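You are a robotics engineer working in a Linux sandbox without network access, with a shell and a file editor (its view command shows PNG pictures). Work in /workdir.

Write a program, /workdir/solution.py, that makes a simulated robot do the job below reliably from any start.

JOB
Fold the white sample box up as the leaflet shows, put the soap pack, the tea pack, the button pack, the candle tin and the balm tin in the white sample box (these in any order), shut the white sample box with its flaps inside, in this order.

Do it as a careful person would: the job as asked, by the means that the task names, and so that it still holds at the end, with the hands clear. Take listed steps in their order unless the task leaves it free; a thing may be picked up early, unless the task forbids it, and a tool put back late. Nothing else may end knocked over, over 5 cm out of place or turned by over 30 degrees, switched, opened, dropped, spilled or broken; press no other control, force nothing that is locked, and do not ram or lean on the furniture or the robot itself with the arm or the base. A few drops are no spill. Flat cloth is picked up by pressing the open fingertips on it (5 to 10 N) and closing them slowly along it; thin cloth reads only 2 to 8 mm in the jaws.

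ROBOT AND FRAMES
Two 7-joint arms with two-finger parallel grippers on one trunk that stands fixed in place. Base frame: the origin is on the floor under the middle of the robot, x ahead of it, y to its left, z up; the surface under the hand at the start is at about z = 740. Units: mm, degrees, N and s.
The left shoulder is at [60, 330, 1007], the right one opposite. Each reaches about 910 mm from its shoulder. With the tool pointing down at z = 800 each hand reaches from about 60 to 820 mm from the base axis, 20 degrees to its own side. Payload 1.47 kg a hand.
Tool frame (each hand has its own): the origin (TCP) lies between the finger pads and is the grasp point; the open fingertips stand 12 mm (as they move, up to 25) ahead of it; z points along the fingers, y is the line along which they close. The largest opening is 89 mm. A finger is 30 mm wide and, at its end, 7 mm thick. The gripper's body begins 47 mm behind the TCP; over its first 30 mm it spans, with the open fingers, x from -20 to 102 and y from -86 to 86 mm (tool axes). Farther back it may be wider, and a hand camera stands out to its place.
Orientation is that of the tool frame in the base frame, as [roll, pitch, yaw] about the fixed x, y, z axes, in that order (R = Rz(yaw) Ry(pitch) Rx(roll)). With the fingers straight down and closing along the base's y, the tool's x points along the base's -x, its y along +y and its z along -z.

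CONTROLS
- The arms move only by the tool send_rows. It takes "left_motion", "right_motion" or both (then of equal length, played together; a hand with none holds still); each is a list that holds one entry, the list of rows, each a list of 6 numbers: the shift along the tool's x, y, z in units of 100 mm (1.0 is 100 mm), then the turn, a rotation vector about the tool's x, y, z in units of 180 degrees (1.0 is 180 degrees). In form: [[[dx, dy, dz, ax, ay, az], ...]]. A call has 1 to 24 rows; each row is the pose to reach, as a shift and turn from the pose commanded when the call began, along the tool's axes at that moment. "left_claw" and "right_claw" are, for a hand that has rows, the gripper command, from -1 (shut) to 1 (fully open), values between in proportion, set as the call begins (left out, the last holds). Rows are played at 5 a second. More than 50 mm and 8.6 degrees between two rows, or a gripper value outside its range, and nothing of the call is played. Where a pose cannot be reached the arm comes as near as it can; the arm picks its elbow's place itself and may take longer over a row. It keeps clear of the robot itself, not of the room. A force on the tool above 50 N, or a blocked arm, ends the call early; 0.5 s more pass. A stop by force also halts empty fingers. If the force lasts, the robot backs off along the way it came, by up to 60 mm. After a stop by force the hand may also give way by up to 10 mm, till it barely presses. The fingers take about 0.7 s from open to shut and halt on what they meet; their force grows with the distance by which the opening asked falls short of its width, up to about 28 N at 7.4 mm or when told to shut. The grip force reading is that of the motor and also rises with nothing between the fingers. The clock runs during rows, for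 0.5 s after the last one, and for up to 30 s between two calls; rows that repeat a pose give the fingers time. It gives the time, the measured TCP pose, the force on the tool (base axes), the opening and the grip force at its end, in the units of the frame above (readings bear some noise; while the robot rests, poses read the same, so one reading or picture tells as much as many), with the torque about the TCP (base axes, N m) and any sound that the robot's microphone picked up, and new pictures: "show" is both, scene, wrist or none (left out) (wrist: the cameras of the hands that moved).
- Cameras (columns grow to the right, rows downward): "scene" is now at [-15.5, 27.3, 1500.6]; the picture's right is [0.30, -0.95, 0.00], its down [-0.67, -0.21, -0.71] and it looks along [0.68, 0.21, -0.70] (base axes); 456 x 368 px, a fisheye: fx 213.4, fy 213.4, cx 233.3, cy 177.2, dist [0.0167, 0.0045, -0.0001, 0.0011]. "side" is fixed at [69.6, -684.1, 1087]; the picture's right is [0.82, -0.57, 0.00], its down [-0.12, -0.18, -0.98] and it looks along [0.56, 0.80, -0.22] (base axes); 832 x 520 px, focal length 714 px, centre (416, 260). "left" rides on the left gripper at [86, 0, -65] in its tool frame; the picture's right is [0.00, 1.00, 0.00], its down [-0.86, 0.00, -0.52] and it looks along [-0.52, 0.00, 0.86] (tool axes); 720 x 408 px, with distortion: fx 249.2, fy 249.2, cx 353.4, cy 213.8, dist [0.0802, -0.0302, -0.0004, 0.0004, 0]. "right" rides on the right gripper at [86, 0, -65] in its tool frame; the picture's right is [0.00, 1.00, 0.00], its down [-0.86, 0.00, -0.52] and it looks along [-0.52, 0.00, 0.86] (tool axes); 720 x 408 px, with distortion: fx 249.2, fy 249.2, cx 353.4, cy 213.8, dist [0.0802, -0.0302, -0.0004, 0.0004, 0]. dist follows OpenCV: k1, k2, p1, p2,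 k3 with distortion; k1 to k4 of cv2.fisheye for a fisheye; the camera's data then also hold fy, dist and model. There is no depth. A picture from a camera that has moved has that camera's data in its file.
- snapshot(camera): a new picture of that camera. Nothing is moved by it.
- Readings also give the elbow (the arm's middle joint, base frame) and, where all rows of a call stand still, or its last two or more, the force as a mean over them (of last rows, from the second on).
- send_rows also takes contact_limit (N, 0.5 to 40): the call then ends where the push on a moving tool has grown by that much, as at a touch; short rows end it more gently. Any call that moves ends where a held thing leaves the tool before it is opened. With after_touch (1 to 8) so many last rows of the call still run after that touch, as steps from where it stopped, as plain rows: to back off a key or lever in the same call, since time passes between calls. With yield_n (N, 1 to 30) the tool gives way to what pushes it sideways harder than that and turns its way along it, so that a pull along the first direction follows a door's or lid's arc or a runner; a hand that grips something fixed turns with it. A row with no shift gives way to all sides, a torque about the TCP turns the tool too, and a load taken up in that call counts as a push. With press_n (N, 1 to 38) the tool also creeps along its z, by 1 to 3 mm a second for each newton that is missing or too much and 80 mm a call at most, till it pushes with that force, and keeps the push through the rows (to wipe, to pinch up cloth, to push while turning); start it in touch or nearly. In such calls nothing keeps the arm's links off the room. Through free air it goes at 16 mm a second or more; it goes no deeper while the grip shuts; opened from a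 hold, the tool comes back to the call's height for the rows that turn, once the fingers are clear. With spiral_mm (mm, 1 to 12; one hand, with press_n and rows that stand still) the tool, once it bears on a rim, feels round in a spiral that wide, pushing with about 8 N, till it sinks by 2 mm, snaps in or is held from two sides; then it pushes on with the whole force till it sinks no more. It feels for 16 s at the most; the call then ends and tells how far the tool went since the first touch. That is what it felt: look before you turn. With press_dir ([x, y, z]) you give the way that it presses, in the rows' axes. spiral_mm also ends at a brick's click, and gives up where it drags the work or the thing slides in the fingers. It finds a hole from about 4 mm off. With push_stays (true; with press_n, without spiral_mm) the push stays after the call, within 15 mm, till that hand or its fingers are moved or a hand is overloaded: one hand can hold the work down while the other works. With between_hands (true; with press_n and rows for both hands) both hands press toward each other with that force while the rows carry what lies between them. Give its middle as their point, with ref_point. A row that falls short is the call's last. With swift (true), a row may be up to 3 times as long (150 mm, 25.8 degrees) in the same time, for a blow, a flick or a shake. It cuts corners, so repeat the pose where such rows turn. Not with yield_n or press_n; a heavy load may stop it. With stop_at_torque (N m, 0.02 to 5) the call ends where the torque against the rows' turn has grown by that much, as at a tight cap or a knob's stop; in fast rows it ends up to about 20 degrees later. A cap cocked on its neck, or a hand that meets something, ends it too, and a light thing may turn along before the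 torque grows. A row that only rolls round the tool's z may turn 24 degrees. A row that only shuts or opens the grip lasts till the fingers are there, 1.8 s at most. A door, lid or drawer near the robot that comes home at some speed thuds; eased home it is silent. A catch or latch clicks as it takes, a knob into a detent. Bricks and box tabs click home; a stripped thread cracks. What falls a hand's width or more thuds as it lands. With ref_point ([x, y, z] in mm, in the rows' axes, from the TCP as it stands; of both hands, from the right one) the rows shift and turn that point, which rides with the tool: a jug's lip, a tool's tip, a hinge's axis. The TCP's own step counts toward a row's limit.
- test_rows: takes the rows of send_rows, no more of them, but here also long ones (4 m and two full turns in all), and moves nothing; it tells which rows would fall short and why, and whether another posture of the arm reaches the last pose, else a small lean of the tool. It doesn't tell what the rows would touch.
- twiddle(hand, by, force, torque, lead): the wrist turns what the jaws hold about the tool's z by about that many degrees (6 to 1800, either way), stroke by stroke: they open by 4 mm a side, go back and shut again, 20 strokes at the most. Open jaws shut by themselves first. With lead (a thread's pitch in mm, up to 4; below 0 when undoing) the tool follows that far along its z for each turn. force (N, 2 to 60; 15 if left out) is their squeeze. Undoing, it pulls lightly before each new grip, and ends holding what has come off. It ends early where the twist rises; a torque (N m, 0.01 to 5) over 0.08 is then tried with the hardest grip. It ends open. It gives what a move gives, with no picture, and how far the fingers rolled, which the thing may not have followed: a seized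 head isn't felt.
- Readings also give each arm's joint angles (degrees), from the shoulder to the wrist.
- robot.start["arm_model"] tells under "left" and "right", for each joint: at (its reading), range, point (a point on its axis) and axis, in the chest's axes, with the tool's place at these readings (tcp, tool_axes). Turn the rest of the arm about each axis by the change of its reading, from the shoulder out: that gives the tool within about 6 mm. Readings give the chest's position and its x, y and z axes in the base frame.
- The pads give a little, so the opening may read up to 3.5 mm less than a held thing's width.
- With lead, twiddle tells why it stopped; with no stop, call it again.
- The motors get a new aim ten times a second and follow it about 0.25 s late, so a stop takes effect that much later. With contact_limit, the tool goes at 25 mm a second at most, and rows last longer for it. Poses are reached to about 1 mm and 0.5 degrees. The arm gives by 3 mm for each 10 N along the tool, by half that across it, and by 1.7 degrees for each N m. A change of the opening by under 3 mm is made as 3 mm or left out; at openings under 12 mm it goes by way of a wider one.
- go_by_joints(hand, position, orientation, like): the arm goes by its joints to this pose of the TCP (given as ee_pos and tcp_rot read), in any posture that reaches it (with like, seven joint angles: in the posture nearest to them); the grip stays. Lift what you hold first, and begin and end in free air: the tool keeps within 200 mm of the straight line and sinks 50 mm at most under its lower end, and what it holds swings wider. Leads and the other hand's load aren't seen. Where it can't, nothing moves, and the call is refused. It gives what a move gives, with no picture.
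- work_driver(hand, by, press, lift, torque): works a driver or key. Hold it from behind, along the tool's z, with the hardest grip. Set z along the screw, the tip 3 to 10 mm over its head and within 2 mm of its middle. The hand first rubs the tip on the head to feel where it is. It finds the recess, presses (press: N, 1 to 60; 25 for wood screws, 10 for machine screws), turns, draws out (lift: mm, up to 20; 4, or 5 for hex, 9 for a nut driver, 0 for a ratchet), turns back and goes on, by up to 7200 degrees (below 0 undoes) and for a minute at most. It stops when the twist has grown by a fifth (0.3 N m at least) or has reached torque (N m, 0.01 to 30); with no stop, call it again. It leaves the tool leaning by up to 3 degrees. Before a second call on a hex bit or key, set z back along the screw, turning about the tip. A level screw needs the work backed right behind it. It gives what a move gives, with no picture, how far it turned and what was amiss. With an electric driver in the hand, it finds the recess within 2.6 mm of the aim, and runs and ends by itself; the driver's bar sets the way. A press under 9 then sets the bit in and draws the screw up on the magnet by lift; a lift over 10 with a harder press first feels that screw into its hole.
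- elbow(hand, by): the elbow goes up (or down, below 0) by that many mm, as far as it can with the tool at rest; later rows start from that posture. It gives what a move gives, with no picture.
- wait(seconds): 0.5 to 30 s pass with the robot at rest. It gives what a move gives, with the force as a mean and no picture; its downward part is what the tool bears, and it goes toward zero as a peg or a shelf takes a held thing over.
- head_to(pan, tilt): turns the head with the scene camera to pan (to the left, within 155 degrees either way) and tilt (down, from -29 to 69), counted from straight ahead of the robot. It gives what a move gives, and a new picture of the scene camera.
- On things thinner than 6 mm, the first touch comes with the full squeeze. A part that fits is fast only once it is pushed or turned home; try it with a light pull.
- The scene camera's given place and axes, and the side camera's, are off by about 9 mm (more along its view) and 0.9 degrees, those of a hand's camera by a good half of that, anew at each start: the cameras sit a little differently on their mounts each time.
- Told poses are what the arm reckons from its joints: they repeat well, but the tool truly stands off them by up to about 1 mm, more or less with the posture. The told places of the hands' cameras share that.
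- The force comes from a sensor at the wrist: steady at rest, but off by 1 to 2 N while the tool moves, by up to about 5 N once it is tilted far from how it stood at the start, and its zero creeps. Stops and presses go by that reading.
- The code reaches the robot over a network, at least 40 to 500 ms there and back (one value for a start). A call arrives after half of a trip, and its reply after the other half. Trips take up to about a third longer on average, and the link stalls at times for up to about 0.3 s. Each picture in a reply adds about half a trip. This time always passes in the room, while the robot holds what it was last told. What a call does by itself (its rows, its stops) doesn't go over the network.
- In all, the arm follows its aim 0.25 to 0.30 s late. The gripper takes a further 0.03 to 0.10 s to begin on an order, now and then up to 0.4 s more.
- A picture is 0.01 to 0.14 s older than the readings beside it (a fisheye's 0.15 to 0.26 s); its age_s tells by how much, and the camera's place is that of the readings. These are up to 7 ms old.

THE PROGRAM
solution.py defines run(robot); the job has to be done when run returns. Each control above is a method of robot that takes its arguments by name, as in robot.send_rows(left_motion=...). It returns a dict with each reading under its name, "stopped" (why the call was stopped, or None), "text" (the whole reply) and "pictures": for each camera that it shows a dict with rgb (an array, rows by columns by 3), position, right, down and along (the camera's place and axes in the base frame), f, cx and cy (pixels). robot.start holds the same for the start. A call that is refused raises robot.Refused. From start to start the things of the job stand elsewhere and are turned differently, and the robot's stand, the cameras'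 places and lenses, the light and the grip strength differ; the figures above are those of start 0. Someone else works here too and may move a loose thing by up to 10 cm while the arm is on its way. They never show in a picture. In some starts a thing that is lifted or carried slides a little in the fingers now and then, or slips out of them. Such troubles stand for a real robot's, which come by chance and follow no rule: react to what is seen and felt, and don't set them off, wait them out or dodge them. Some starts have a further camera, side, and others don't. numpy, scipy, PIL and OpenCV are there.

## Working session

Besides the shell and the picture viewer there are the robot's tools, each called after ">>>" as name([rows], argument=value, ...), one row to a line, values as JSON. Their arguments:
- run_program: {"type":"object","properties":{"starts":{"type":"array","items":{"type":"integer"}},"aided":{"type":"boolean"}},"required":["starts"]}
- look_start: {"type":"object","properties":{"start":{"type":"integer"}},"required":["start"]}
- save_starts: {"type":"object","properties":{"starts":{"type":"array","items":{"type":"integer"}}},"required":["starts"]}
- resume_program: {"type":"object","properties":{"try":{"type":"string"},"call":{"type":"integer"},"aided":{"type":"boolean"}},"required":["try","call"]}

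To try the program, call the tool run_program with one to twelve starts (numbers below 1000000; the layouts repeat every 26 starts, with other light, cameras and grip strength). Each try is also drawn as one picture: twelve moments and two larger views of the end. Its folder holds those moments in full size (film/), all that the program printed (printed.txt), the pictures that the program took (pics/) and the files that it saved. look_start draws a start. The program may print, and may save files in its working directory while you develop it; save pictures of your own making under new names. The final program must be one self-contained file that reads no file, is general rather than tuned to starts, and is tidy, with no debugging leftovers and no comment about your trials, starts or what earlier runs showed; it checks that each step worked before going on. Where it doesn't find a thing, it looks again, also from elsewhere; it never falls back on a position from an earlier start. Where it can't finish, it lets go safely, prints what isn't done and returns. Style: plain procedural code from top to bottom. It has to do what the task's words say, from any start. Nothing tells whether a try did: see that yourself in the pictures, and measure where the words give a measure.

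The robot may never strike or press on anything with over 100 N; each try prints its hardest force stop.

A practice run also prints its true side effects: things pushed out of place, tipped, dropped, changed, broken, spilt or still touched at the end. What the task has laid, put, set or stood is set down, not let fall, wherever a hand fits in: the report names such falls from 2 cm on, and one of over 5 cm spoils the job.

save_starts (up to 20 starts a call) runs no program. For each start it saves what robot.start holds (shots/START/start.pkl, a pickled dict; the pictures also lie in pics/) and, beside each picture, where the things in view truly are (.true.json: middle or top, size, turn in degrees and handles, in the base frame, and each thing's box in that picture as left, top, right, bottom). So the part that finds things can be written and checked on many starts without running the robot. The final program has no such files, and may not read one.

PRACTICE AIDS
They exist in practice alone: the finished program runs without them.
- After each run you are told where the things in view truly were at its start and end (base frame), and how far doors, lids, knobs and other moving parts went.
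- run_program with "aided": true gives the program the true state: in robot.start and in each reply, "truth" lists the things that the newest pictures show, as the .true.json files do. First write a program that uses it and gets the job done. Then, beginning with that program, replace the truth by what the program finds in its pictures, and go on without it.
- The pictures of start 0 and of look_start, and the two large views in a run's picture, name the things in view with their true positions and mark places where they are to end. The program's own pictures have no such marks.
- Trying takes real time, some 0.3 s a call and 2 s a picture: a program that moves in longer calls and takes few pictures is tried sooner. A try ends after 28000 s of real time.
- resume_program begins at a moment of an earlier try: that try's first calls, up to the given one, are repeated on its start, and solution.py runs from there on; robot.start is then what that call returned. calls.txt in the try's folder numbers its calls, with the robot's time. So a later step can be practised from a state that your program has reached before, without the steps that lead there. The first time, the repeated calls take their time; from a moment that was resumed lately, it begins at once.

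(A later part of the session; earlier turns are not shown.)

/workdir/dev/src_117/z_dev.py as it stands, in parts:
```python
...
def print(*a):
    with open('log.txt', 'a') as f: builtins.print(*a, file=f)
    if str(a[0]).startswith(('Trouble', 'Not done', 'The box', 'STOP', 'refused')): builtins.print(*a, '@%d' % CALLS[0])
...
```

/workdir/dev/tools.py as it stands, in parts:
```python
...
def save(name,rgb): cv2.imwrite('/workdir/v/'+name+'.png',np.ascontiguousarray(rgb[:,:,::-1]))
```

```bash
cd /workdir; md5sum solution.py /tmp/final_117.py; wc -l solution.py; ls runs | grep '^117'; for d in runs/117_start*; do echo "== $d"; cat $d/printed.txt | tail -5; wc -l < $d/calls.txt; done; ls runs/117_start158 runs/117_start158/film
```

```text
8fdacb4443775ed52456808f40ab4b04  solution.py
8fdacb4443775ed52456808f40ab4b04  /tmp/final_117.py
1727 solution.py
117_start149
117_start150
117_start151
117_start152
117_start153
117_start154
117_start155
117_start156
117_start157
117_start158
117_start159
117_start166
== runs/117_start149
The box is folded, packed and shut.
497
== runs/117_start150
The box is folded, packed and shut.
536
== runs/117_start151
The box is folded, packed and shut.
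492
== runs/117_start152
The box is folded, packed and shut.
497
== runs/117_start153
The box is folded, packed and shut.
480
== runs/117_start154
The box is folded, packed and shut.
537
== runs/117_start155
The box is folded, packed and shut.
467
== runs/117_start156
The box is folded, packed and shut.
502
== runs/117_start157
The box is folded, packed and shut.
485
== runs/117_start158
Trouble: a hand ran into something
The box is folded, packed and shut.
531
== runs/117_start159
The box is folded, packed and shut.
487
== runs/117_start166
The box is folded, packed and shut.
479
runs/117_start158:
calls.txt
film
film.png
pics
printed.txt
solution.py

runs/117_start158/film:
00_0s.png
01_26s.png
02_68s.png
03_117s.png
04_167s.png
05_248s.png
06_353s.png
07_502s.png
08_652s.png
09_808s.png
10_948s.png
11_1093s.png
```

```bash
cd /workdir; python3 - <<'E'
from PIL import Image, ImageDraw
import glob
ds=sorted(glob.glob('runs/117_start*'))
W,H=480,272
m=Image.new('RGB',(W*4,H*3))
for i,d in enumerate(ds):
    ps=sorted(glob.glob(d+'/pics/*_right.png'))
    im=Image.open(ps[-1]).convert('RGB').resize((W,H))
    ImageDraw.Draw(im).text((5,5),d[-3:]+' '+ps[-1].split('/')[-1],fill=(255,0,0))
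    m.paste(im,((i%4)*W,(i//4)*H))
m.save('/tmp/m117.png')
E
head -5 runs/117_start158/calls.txt; grep -n -i -E 'stop|block' runs/117_start158/calls.txt | head -30
```

```text
1 0.2 s snapshot
2 0.5 s snapshot
3 1.9 s send_rows
4 5.0 s go_by_joints
5 6.3 s send_rows
```

View /tmp/m117.png

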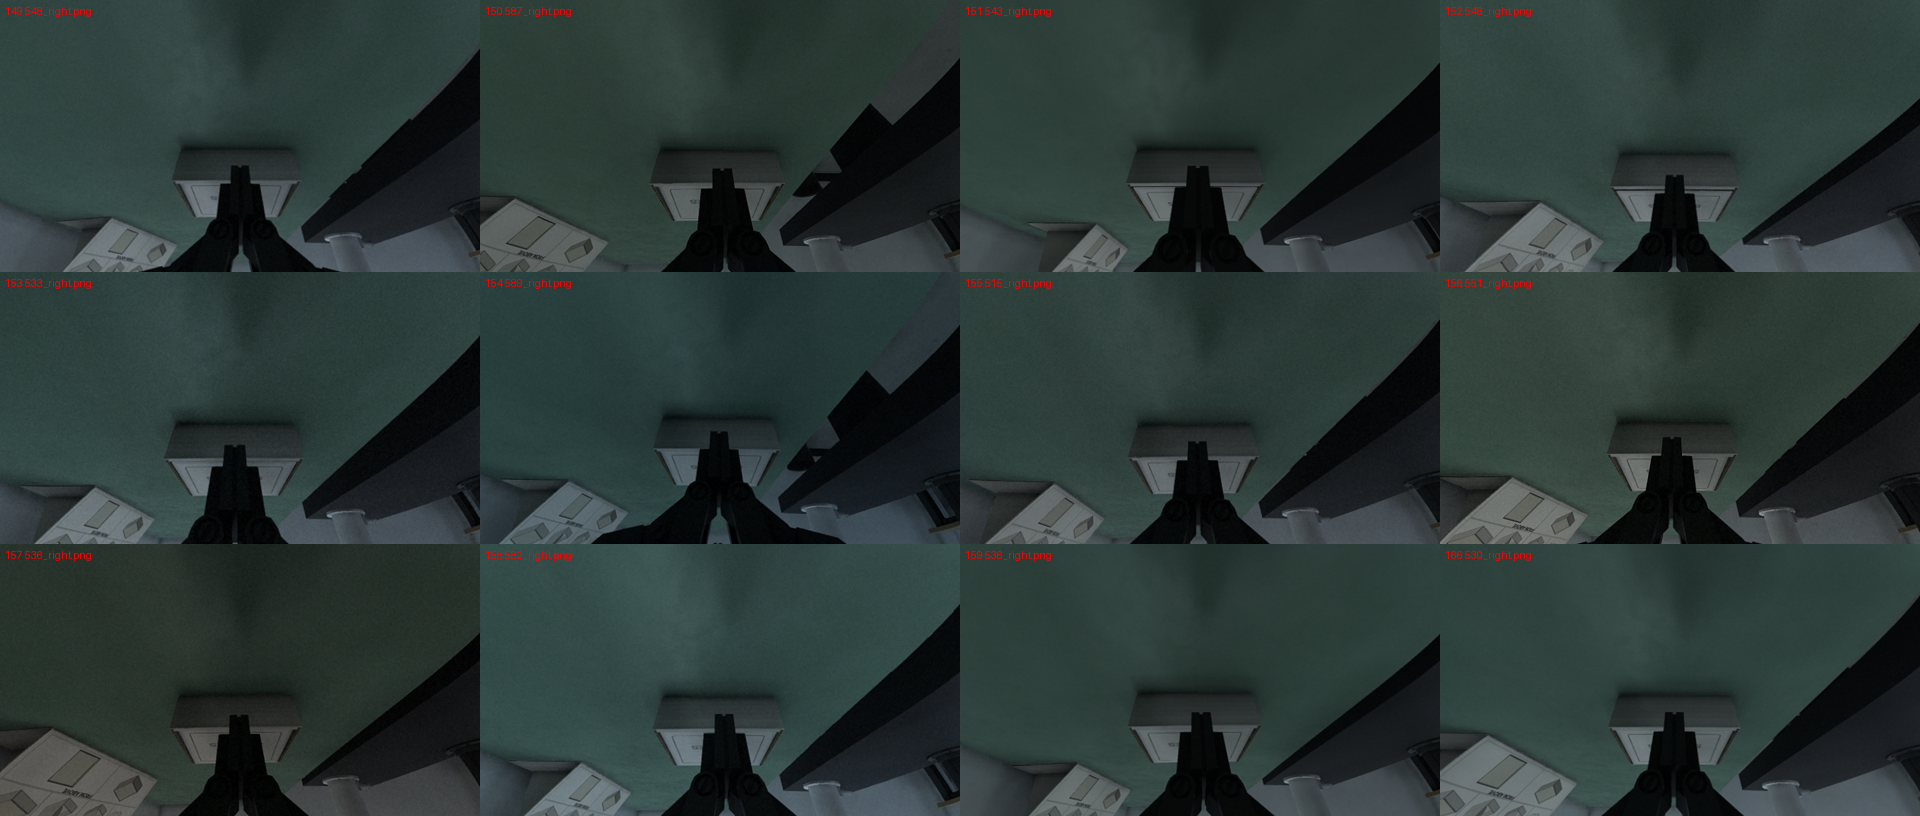

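View /workdir/runs/117_start158/film.png

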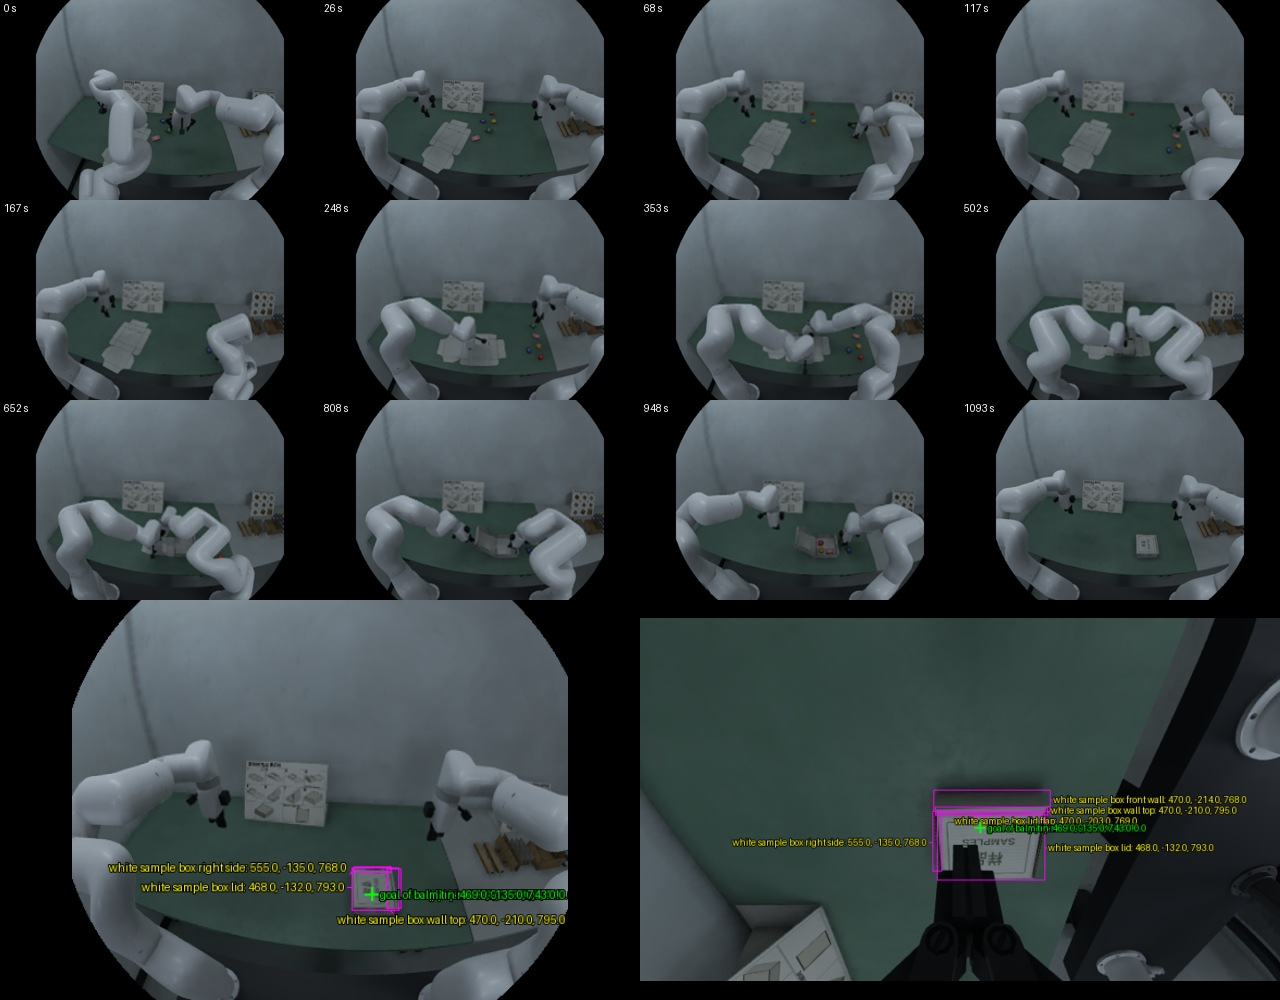

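```bash
cd /workdir; python3 - <<'E'
import glob
code={'snapshot':'p','send_rows':'s','go_by_joints':'J','test_rows':'.','wait':'w','head_to':'H','elbow':'e'}
for s in (149,150,154,158):
    L=[l.split() for l in open(f'runs/117_start{s}/calls.txt')]
    print(s, L[-1])
    st=''.join(code.get(l[3],'?') for l in L)
    for i in range(0,len(st),100):
        print(f'{i+1:4d} {L[i][1]:>7s}', st[i:i+100])
E
grep -n "ran into something" -B25 -A8 solution.py | head -120; grep -n "Trouble" solution.py | head -40
```

```text
149 ['497', '964.8', 's', 'go_by_joints']
   1     0.1 ppsJsJppsssssJppppsJspssssssssJspssssssssJspssssssssJspssssssssJspssssssssJpsJsssssssspsssssssspssss
 101   187.9 sssspsssssssspspspspsJsJpspspsJsJsJppsssssssssssswssppssssssssssswssppssJsssssswssssppsssssswsssspps
 201   395.6 ssssswssssppsssssswssssppssssppsssssssssssssswssssssssssssssssssssssssppsssssssppsJssssssssssswsspps
 301   597.3 sssssssssswssppssJssssssssssswssppsppssssssswsssppssswssssspsspsJspssssssssssspspsJspssssssssssspsps
 401   790.7 JspssssssssssspspsJspssssssssssspspsssssssssJspssssssssssspspspspspspspsssssssssssssswsssswppsJsJ
150 ['536', '1078.8', 's', 'go_by_joints']
   1     0.2 ppsJsJppsssssJppppsJspssssssssJspssssssJsJpsJspssssssssJspssssssssJspssssssssJspssssssssJpsJsssssssp
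 101   187.2 sssssssspsssssssspspspspsJsJpspspsJsJsJppssssssssssswssppssssssssssswssppssJsssssswssssppsssssswssss
 201   411.2 ppsssssswssssppsssssswssssppssssppsssssssssssssswssssssssssssssssssssssssppsssssssppsJssssssssssswss
 301   627.0 ppssssssssssswssppssJssssssssssswssppsppssssssswsssppssswssssspsspsJspssssssssssspspsJspsssssssssssp
 401   835.6 spsJspsssssssssspsJpsJspsssssssssspsJpsJspssssssssssspspsJspssssssssssspspsssssssssJspssssssssssspsp
 501   991.7 spspspspspsssssssssssssswsssswppsJsJ
154 ['537', '1056.7', 's', 'go_by_joints']
   1     0.1 ppsJsJppsssssJppppsJspssssssssJspssssssssJspssssssssJspssssssssJspssssssssJpsJsssssssspsssssssspsJss
 101   190.7 sssspsJsJpppsJssssssspssssssspsssssssspspspspsJsJpspspsJsJsJppsssssssssssswssppssssssssssswssppssJss
 201   387.9 sssswssssppsssssswssssppsssssswssssppsssssswssssppssssppsssssssssssssswssssssssssssssssssssssssppsss
 301   603.6 ssssppsJssssssssssswssppssssssssssswssppssJssssssssssswssppsppssssssswsssppssswssssspsspsJspssssssss
 401   816.9 ssspspsJspssssssssssspspsJspssssssJsJpsJspsssssssssssspspsJspssssssssssspspsssssssssJspsssssssssssps
 501   972.5 pspspspspspsssssssssssssswsssswppsJsJ
158 ['531', '1092.4', 's', 'go_by_joints']
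   1     0.2 ppsJsJppssssJppppsJspssssssssJspssssssssJspssssssssJspssssssssssJsJppsJspsJsJpsJspsssssssssJpsJsssss
 101   199.0 ssspsJsssssspsssssssspsssssssspspspspsJsJpspspsJsJsJppsssssssssssswssppssssssssssswssppssJsssssswsss
 201   417.9 sppsssssswssssppsssssswssssppsssssswssssppssssppsssssssssssssswsssssssssssssssssssssssssppssssssspps
 301   630.7 JssssssssssswssppssssssssssswssppssJssssssssssswssppsppssssssswsssppssswssssspsspsJspssssssssssspsps
 401   850.9 JspsssssssspsJpsJspssssssssssspspsJspssssssssssspspsJspssssssssssspspsssssssssJspssssssssssspspspsps
 501  1009.2 pspspsssssssssssssswsssswppsJsJ
558-    shift, turn = start[1].T @ (pose[0] - start[0]), Rotation.from_matrix(start[1].T @ pose[1]).as_rotvec()
559-    return np.r_[shift / 100, turn / np.pi].tolist()
560-
561-
562-def move_hands(paths, step=40, jaws=None, **options):
563-    """Take the hands through their lists of poses together. Gives why they were stopped, or None."""
564-    rows = {hand: [aim(hand)] for hand in paths}
565-    for poses in zip(*paths.values()):
566-        gaps = [apart(rows[hand][-1], pose) for hand, pose in zip(paths, poses)]
567-        count = max(1, *(int(np.ceil(max(length / step, angle / 7.5))) for length, angle in gaps))
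568-        for hand, pose in zip(paths, poses):
569-            rows[hand] += [between(rows[hand][-1], pose, (i + 1) / count) for i in range(count)]
570-    if 'press_n' not in options and 'contact_limit' not in options:
571-        rows = {hand: poses + poses[-1:] for hand, poses in rows.items()}
572-    total = len(next(iter(rows.values()))) - 1
573-    chunk = int(np.ceil(total / np.ceil(total / 22)))
574-    for first in range(0, total, chunk):
575-        for hand in paths:
576-            options[hand + '_motion'] = [[as_row(rows[hand][first], pose) for pose in rows[hand][first + 1:][:chunk]]]
577-            S['aim'].pop(hand, None)
578-            if jaws is not None:
579-                options[hand + '_claw'] = float(np.clip(jaws / 44.4 - 1, -1, 1))
580-        stopped = act('send_rows', **options)['stopped']
581-        if stopped:
582-            if 'passed its limit' in stopped or 'blocked' in stopped:
583:                raise Trouble('a hand ran into something')
584-            return stopped
585-    for hand in paths:
586-        goal = rows[hand][-1]
587-        S['aim'][hand] = (unloaded(hand)[0], goal[1]) if 'press_n' in options else goal
588-        length, angle = apart(unloaded(hand), S['aim'][hand])
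589-        if 'out of reach' in S['last']['text'] and (length > 12 or angle > 6):
590-            raise OutOfReach(f'the {hand} hand cannot get where it has to')
591-    return None
78:class Trouble(Exception):
82:class OutOfReach(Trouble):
583:                raise Trouble('a hand ran into something')
623:        raise Trouble(f'the {hand} hand cannot reach that far')
691:        raise Trouble('the table is not where it should be')
739:        raise Trouble('the box is not to be seen')
800:        raise Trouble(f'the {name} is not to be seen')
889:            raise Trouble(f'the {name} lies out of reach')
1054:    raise Trouble('the things could not be set aside')
1113:        raise Trouble('there is no room to turn the blank')
1138:    raise Trouble('the blank could not be brought within reach of both hands')
1155:    raise Trouble('the blank could not be measured')
1223:        raise Trouble('a panel would not fold up')
1274:    raise Trouble('an ear would not fold in')
1293:        raise Trouble('a side does not stand upright')
1404:        raise Trouble('the front wall would not roll over and lock')
1425:    raise Trouble('the tray could not be moved')
1479:        raise Trouble('the lid would not lift')
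1490:        raise Trouble('the back wall would not stand up')
1560:    raise Trouble(f'the {name} could not be put in')
1627:        raise Trouble('a wing of the lid does not go in')
1632:        raise Trouble("the lid's flap does not go in")
1645:    raise Trouble('the lid would not stay shut')
1683:        except (Trouble, S['robot'].Refused):
1721:            except (Trouble, robot.Refused) as trouble:
1722:                print('Trouble:', trouble)
```

```bash
cd /workdir; sed -n '/^def run/,$p' solution.py; for s in 150 154 158; do ls runs/117_start$s/pics | grep png | tr '\n' ' ' ; echo; echo; done
```

```text
def run(robot):
    """Do the steps in their order. Each checks its own work, and is tried three times at most."""
    S.update(robot=robot, last=robot.start, table=740.0, box=np.zeros(3), folds={}, firm=[], things={}, aim={},
             clicks=0, mount={camera: np.zeros(6) for camera in (L, R, 'scene')}, room=np.full((150, 250), 99.0))
    for number, (step, _) in enumerate(STEPS):
        for attempt in range(3):
            try:
                if attempt:
                    start_afresh()
                step()
                break
            except (Trouble, robot.Refused) as trouble:
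                print('Trouble:', trouble)
                let_go()
        else:
            print('Not done:', ', '.join(words for _, words in STEPS[number:]))
            return
    print('The box is folded, packed and shut.')
000_left.png 000_right.png 000_scene.png 000_side.png 001_left.png 002_right.png 009_right.png 010_scene.png 019_left.png 020_right.png 021_scene.png 022_scene.png 027_right.png 041_right.png 053_right.png 058_right.png 072_right.png 086_right.png 100_right.png 112_right.png 124_left.png 134_left.png 145_left.png 147_left.png 149_left.png 152_left.png 157_right.png 160_right.png 162_right.png 170_left.png 171_right.png 188_right.png 189_left.png 206_left.png 207_right.png 224_left.png 225_right.png 238_left.png 239_right.png 253_left.png 254_right.png 267_left.png 268_right.png 273_left.png 274_right.png 317_right.png 318_left.png 326_right.png 328_left.png 346_left.png 347_right.png 363_right.png 364_left.png 383_left.png 384_right.png 386_right.png 387_left.png 400_left.png 401_right.png 411_right.png 415_right.png 419_right.png 431_right.png 433_right.png 437_right.png 450_right.png 452_right.png 456_right.png 467_right.png 471_right.png 475_right.png 486_right.png 489_right.png 493_right.png 506_right.png 508_right.png 512_right.png 524_right.png 526_right.png 539_right.png 551_right.png 553_right.png 555_right.png 557_right.png 559_right.png 561_right.png 563_right.png 586_left.png 587_right.png 

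000_left.png 000_right.png 000_scene.png 000_side.png 001_left.png 002_right.png 008_right.png 009_scene.png 018_left.png 019_right.png 020_scene.png 021_scene.png 026_right.png 040_right.png 054_right.png 069_right.png 083_right.png 096_right.png 110_left.png 121_left.png 132_left.png 137_left.png 138_right.png 139_scene.png 150_left.png 159_left.png 169_left.png 172_left.png 174_left.png 176_left.png 182_right.png 184_right.png 186_right.png 194_left.png 195_right.png 213_right.png 214_left.png 231_left.png 232_right.png 249_left.png 250_right.png 263_left.png 264_right.png 277_left.png 278_right.png 291_left.png 292_right.png 297_left.png 298_right.png 341_right.png 342_left.png 350_right.png 351_left.png 370_left.png 371_right.png 387_right.png 388_left.png 407_left.png 408_right.png 410_right.png 411_left.png 423_left.png 424_right.png 435_right.png 438_right.png 442_right.png 455_right.png 457_right.png 461_right.png 473_right.png 476_right.png 480_right.png 490_right.png 494_right.png 508_right.png 510_right.png 514_right.png 526_right.png 528_right.png 541_right.png 553_right.png 555_right.png 557_right.png 559_right.png 561_right.png 563_right.png 565_right.png 588_left.png 589_right.png 

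000_left.png 000_right.png 000_scene.png 000_side.png 001_left.png 002_right.png 009_right.png 010_scene.png 017_left.png 018_right.png 019_scene.png 020_scene.png 025_right.png 039_right.png 053_right.png 068_right.png 086_left.png 087_right.png 092_right.png 098_right.png 102_right.png 116_right.png 130_left.png 140_left.png 150_left.png 160_left.png 162_left.png 165_left.png 167_left.png 172_right.png 175_right.png 177_right.png 185_left.png 186_right.png 204_right.png 205_left.png 222_left.png 223_right.png 240_left.png 241_right.png 254_left.png 255_right.png 268_left.png 269_right.png 282_left.png 283_right.png 288_left.png 289_right.png 333_right.png 334_left.png 343_right.png 344_left.png 362_left.png 363_right.png 379_right.png 380_left.png 399_left.png 400_right.png 402_right.png 403_left.png 416_left.png 417_right.png 428_right.png 431_right.png 435_right.png 447_right.png 449_right.png 454_right.png 463_right.png 466_right.png 470_right.png 483_right.png 485_right.png 489_right.png 501_right.png 503_right.png 507_right.png 520_right.png 522_right.png 534_right.png 547_right.png 549_right.png 551_right.png 553_right.png 555_right.png 557_right.png 559_right.png 581_left.png 582_right.png 
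```

```bash
cd /workdir; sed -n 64,86p runs/117_start158/calls.txt; python3 - <<'E'
from PIL import Image, ImageDraw
rows={158:['068_right','087_right','092_right','098_right','102_right'],
 1158:['449_right','454_right','463_right','466_right','470_right'],
 150:['456_right','467_right','475_right','486_right','493_right'],
 1150:['041_right','053_right','058_right','506_right','551_right'],
 154:['476_right','480_right','490_right','494_right','508_right']}
W,H=400,227
m=Image.new('RGB',(W*5,H*5))
for r,(s,ps) in enumerate(rows.items()):
    s%=1000
    for c,p in enumerate(ps):
        im=Image.open(f'runs/117_start{s}/pics/{p}.png').convert('RGB').resize((W,H)).point(lambda v:min(255,int(v*1.6)))
        ImageDraw.Draw(im).text((5,5),f'{s} {p}',fill=(255,0,0))
        m.paste(im,(c*W,r*H))
m.save('/tmp/m117b.png')
E
sed -n 880,1056p solution.py; sed -n 1520,1562p solution.py
```

```text
64 120.4 s send_rows
65 124.4 s go_by_joints
66 125.6 s send_rows
67 126.6 s go_by_joints
68 126.8 s snapshot
69 127.0 s snapshot
70 129.2 s send_rows
71 132.4 s go_by_joints
72 133.8 s send_rows
73 133.9 s snapshot
74 135.3 s send_rows
75 136.2 s go_by_joints
76 137.6 s send_rows
77 140.9 s go_by_joints
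78 141.0 s snapshot
79 143.3 s send_rows
80 146.5 s go_by_joints
81 147.8 s send_rows
82 148.0 s snapshot
83 149.5 s send_rows
84 153.1 s send_rows
85 154.8 s send_rows
86 158.2 s send_rows

def hover_over(name, wanted):
    """Bring a hand over a thing and measure it from there. Gives the hand, heading, lean and width to take it with."""
    inside = in_tray(S['things'][name])
    if inside and not is_flat(name, look_down(name, S['things'][name])):
        return None
    for _ in range(3):
        _, hand, heading, lean, width = choose_grasp(name, wanted)
        if hand is None:
            raise Trouble(f'the {name} lies out of reach')
        was = S['things'][name]
        pose = grasp_pose(was, heading, lean, width)
        travel(hand, drawn_back(pose, 80, 50))
        move(hand, drawn_back(pose, 70), jaws=width + 2 * finger_gap(name) + lean / 4)
        where, share = (was, 1) if inside else fit_thing(look(hand)[0], name, was)
        if share < 0.3:
            break
        S['things'][name] = where
        turned = 0 if is_tin(name) else wrapped(where[2] - was[2], 180)
        if np.linalg.norm(where[:2] - was[:2]) < 30 and abs(turned) < 25:
            return hand, heading + turned, lean, width
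        if hand == L:
            stand_by(L)
    return None


def nudge(name):
    """Draw a thing toward open ground by its top, so that it falls flat if it leans or stands on edge.

    One that lies flat in the tray is left alone: it would only take the tray with it.
    """
    width = look_down(name, S['things'][name])
    middle, across = S['things'][name] * [1, 1, 0], S['things'][name][2] + 90
    if not width or is_flat(name, width) and in_tray(middle):
        return
    strokes = []
    for way in across + np.arange(0, 360, 45):
        end = middle + toward(way) * 45
        room = min(*clearance([end[:2]], walls() + neighbours(name)), end[0] - S['near'] - 30, end[1] - S['right'], 45)
        toppling = abs(toward(way - across)[0]) * (width <= 30)
        strokes.append((room + 40 * toppling + 100 * (in_tray(end) == in_tray(middle)), way))
    way = max(strokes)[1]
    heading = wrapped(way + 115, 180) - 25
    for shift in range(0, 25, 5):
        start = middle + toward(way) * shift
        if clearance([(start + toward(heading) * a)[:2] for a in (-15, 0, 15)], walls()).min() > 3:
            break
    hover(R, tool(start + UP * 80, heading, frame=BASE))
    set_jaws(R, 0)
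    if touch_down(R, 72):
        press(R, [(aim(R)[0] + toward(way) * 45, aim(R)[1])], 3, -UP, step=5)
    rise(R, 90)
    locate(name)


def holds(hand, width):
    return abs(opening(hand) - width + 1) < 4


def pick_up(name, wanted=None):
    """Take a thing in the jaws. Gives the grasp's hand, heading, lean and width, and how high the fingers stopped.

    Where that fails it gives None, after looking where the thing is, and nudging it if it lies as before.
    """
    grasp = hover_over(name, wanted)
    where = S['things'][name]
    if grasp:
        hand, heading, lean, width = grasp
        pose = grasp_pose(where, heading, lean, width, CARD * in_tray(where))
        move(hand, drawn_back(pose, 65))
        if move(hand, pose, step=5, contact_limit=4):
            move(hand, drawn_back(aim(hand), 2))
        set_jaws(hand, 0)
        if holds(hand, width):
            return *grasp, max(0, reading(hand)[0][2] - pose[0][2])
        set_jaws(hand, opening(hand) + 10)
        rise(hand, 80)
    stand_by(L)
    locate(name)
    now = S['things'][name][:2]
    if np.linalg.norm(now - where[:2]) < 45 and np.linalg.norm(now - shoulder(R)[:2]) < 670:
        nudge(name)
    return None


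def way_to(hand, name, goal):
    """The corner of a thing's way to a goal, and its lift on the way: low, if the way leads round all else."""
    start, outlines = S['things'][name][:2], walls() + neighbours(name)
    farthest = max(690, np.linalg.norm(start - shoulder(hand)[:2]))
    corners = [(start + goal) / 2 + (x, y) for x in range(-160, 161, 32) for y in range(-160, 161, 32)]
    for corner in sorted(corners, key=lambda at: np.linalg.norm(at - start) ** 2 + np.linalg.norm(at - goal) ** 2):
        if (330 < np.linalg.norm(corner - shoulder(hand)[:2]) < farthest and room_at(corner[None])[0] > 100
                and corner[0] > S['near'] + 70 and corner[1] > S['right'] + 50):
            points = np.vstack([np.linspace(start, corner, 15), np.linspace(corner, goal, 15)])
            room = clearance(points, outlines)
            if np.all(room >= np.minimum(42, room[0] - 1 + np.linalg.norm(points - start, axis=1) / 4)):
                return corner, 8
    return (start + goal) / 2, 30 if clearance(np.linspace(start, goal, 20), walls()).min() > 25 else 70


def carry(name, grasp, goal, heading):
    """Carry a thing over the table to a goal, and turn the hand to a heading. Tells whether it is still held."""
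    hand, first, lean, width, high = grasp
    corner, lift = way_to(hand, name, goal)
    way = zip((S['things'][name], corner, goal), np.linspace(first, heading, 3))
    return not move(hand, *[grasp_pose(*at, lean, width, high + lift) for at in way], step=30) and holds(hand, width)


def lower(hand):
    """Lower what the hand holds, if anything, till it stands. Gives the fingertips' height then."""
    toe = np.add(open_tip(opening(hand)), (-15, 0, 0))
    for limit in (2, 3, 3):
        height = fingertip(hand, toe)[2]
        if opening(hand) > 12:
            move(hand, shifted(aim(hand), -UP * (height + 2)), contact_limit=limit)
        if not 10 < fingertip(hand, toe)[2] < height - 2:
            break
    return fingertip(hand, toe)[2]


def set_down(hand):
    """Lower what the hand holds and let go of it. Gives the fingertips' height then."""
    height = lower(hand)
    set_jaws(hand, opening(hand) + 8)
    return height


def free_spot(hand, name):
    """A place for a thing, clear of the others, off the ground that folding and packing need, near the right arm."""
    xs, ys = ((400, 500, 600, 690), (-300, -400)) if hand == R else ((560, 640), (-110, -30, 50))
    others = [at[:2] for other, at in S['things'].items() if other != name]
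    spots = [np.array([x + dx, max(y, S['right'] + 55)]) for x in xs for y in ys for dx in (0, -30)]

    def merit(spot):
        room = min(np.linalg.norm(spot - other) for other in others)
        return 10 * min(room, 60 + clearance([spot], [placed(FLAT, S['box'])])[0], 98) + spot[0] / 10 - spot[1] / 3

    return max(spots, key=merit)


def in_the_way(name):
    """Whether a thing lies on the ground that folding needs, or where the right hand cannot take it from above."""
    where = S['things'][name]
    return where[1] > -270 or not 300 < np.linalg.norm(where[:2] - shoulder(R)[:2]) < 690


def set_aside(name):
    """Try to move a thing to a free spot. Where that fails, look where it lies now."""
    grasp = pick_up(name)
    if grasp:
        hand, heading, *_, high = grasp
        was, spot = S['things'][name], free_spot(hand, name)
        swing = bearing(hand, spot) - bearing(hand, was)
        arrived = carry(name, grasp, spot, heading + swing)
        stacked = set_down(hand) > 16 + high
        rise(hand, 80)
        S['things'][name] = np.array([spot[0], spot[1], was[2] + swing])
        if hand == L:
            stand_by(L)
        if not arrived:
            locate(name)
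        elif stacked:
            nudge(name)


def clear_the_ground():
    """Set the five things aside, where the right hand can take them from straight above."""
    for _ in range(20):
        if not any(map(in_the_way, THINGS)):
            travel(R, tool((560, -370, 260), -90, frame=BASE))
            survey_things(look(R))
            if not any(map(in_the_way, THINGS)):
                return
        set_aside(max(filter(in_the_way, THINGS), key=lambda name: choose_grasp(name)[0]))
    raise Trouble('the things could not be set aside')



def lift_in(name, wanted):
    """Carry a thing up to the front wall and over it, and set it down in the tray. Tells whether that went well.

    Before the wall it is touched down once: if it has slid in the fingers, it is left there to be taken anew.
    """
    grasp = pick_up(name, wanted)
    if not grasp:
        return False
    _, heading, _, width, high = grasp
    lay, spot, place = S['things'][name], spot_before_wall(name), placed((*THINGS[name]['place'], 0), S['box'])
    square = S['box'][2] + wanted

    def held(where, lift):
        return grasp_pose(where, square, 0, width, high + lift)

    if in_tray(lay):
        arrived = not move(R, grasp_pose(lay, heading, 0, width, high + 30), held(place, 30), step=20)
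    else:
        arrived = (carry(name, grasp, spot, square) and lower(R) < high + 8.5
                   and not move(R, held(spot, 69), held(place, 69), held(place, 30), step=30) and opening(R) > 12)
    set_down(R)
    rise(R, 75, step=20)
    look_into_box()
    if arrived and lies_in_box(name) and clear_of_walls(name):
        return True
    locate(name)
    return False


def put_in(name):
    """Put a thing in its place in the tray. One that has fallen in and cannot be taken again is left as it lies."""
    wanted = -THINGS[name]['lies']
    for attempt in range(10):
        if attempt > 4 and in_tray(S['things'][name]) and is_flat(name, look_down(name, S['things'][name])):
            return
        if choose_grasp(name, wanted)[0] < 0 and attempt % 2 == 0:
            set_aside(name)
        elif lift_in(name, wanted):
            return
    raise Trouble(f'the {name} could not be put in')
```

View /tmp/m117b.png

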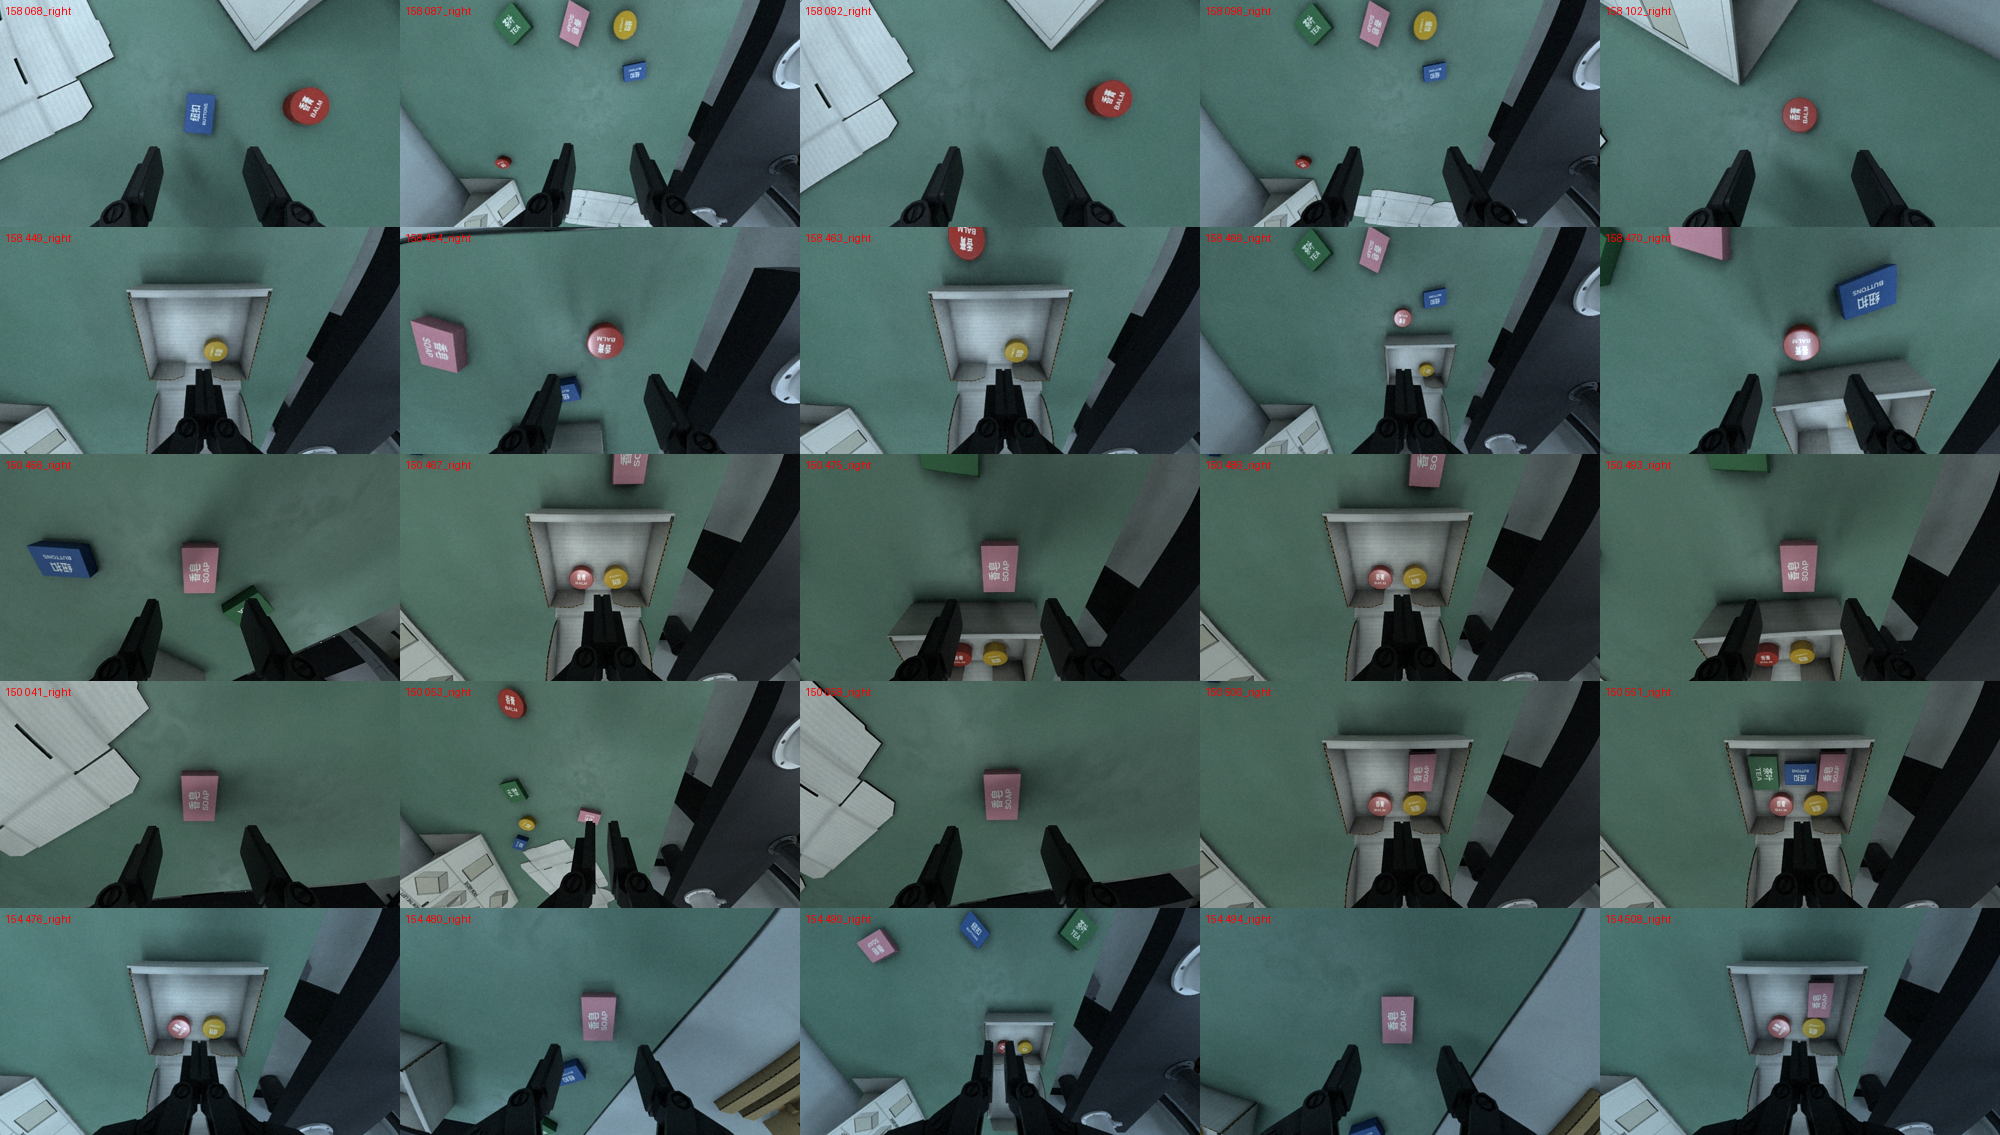

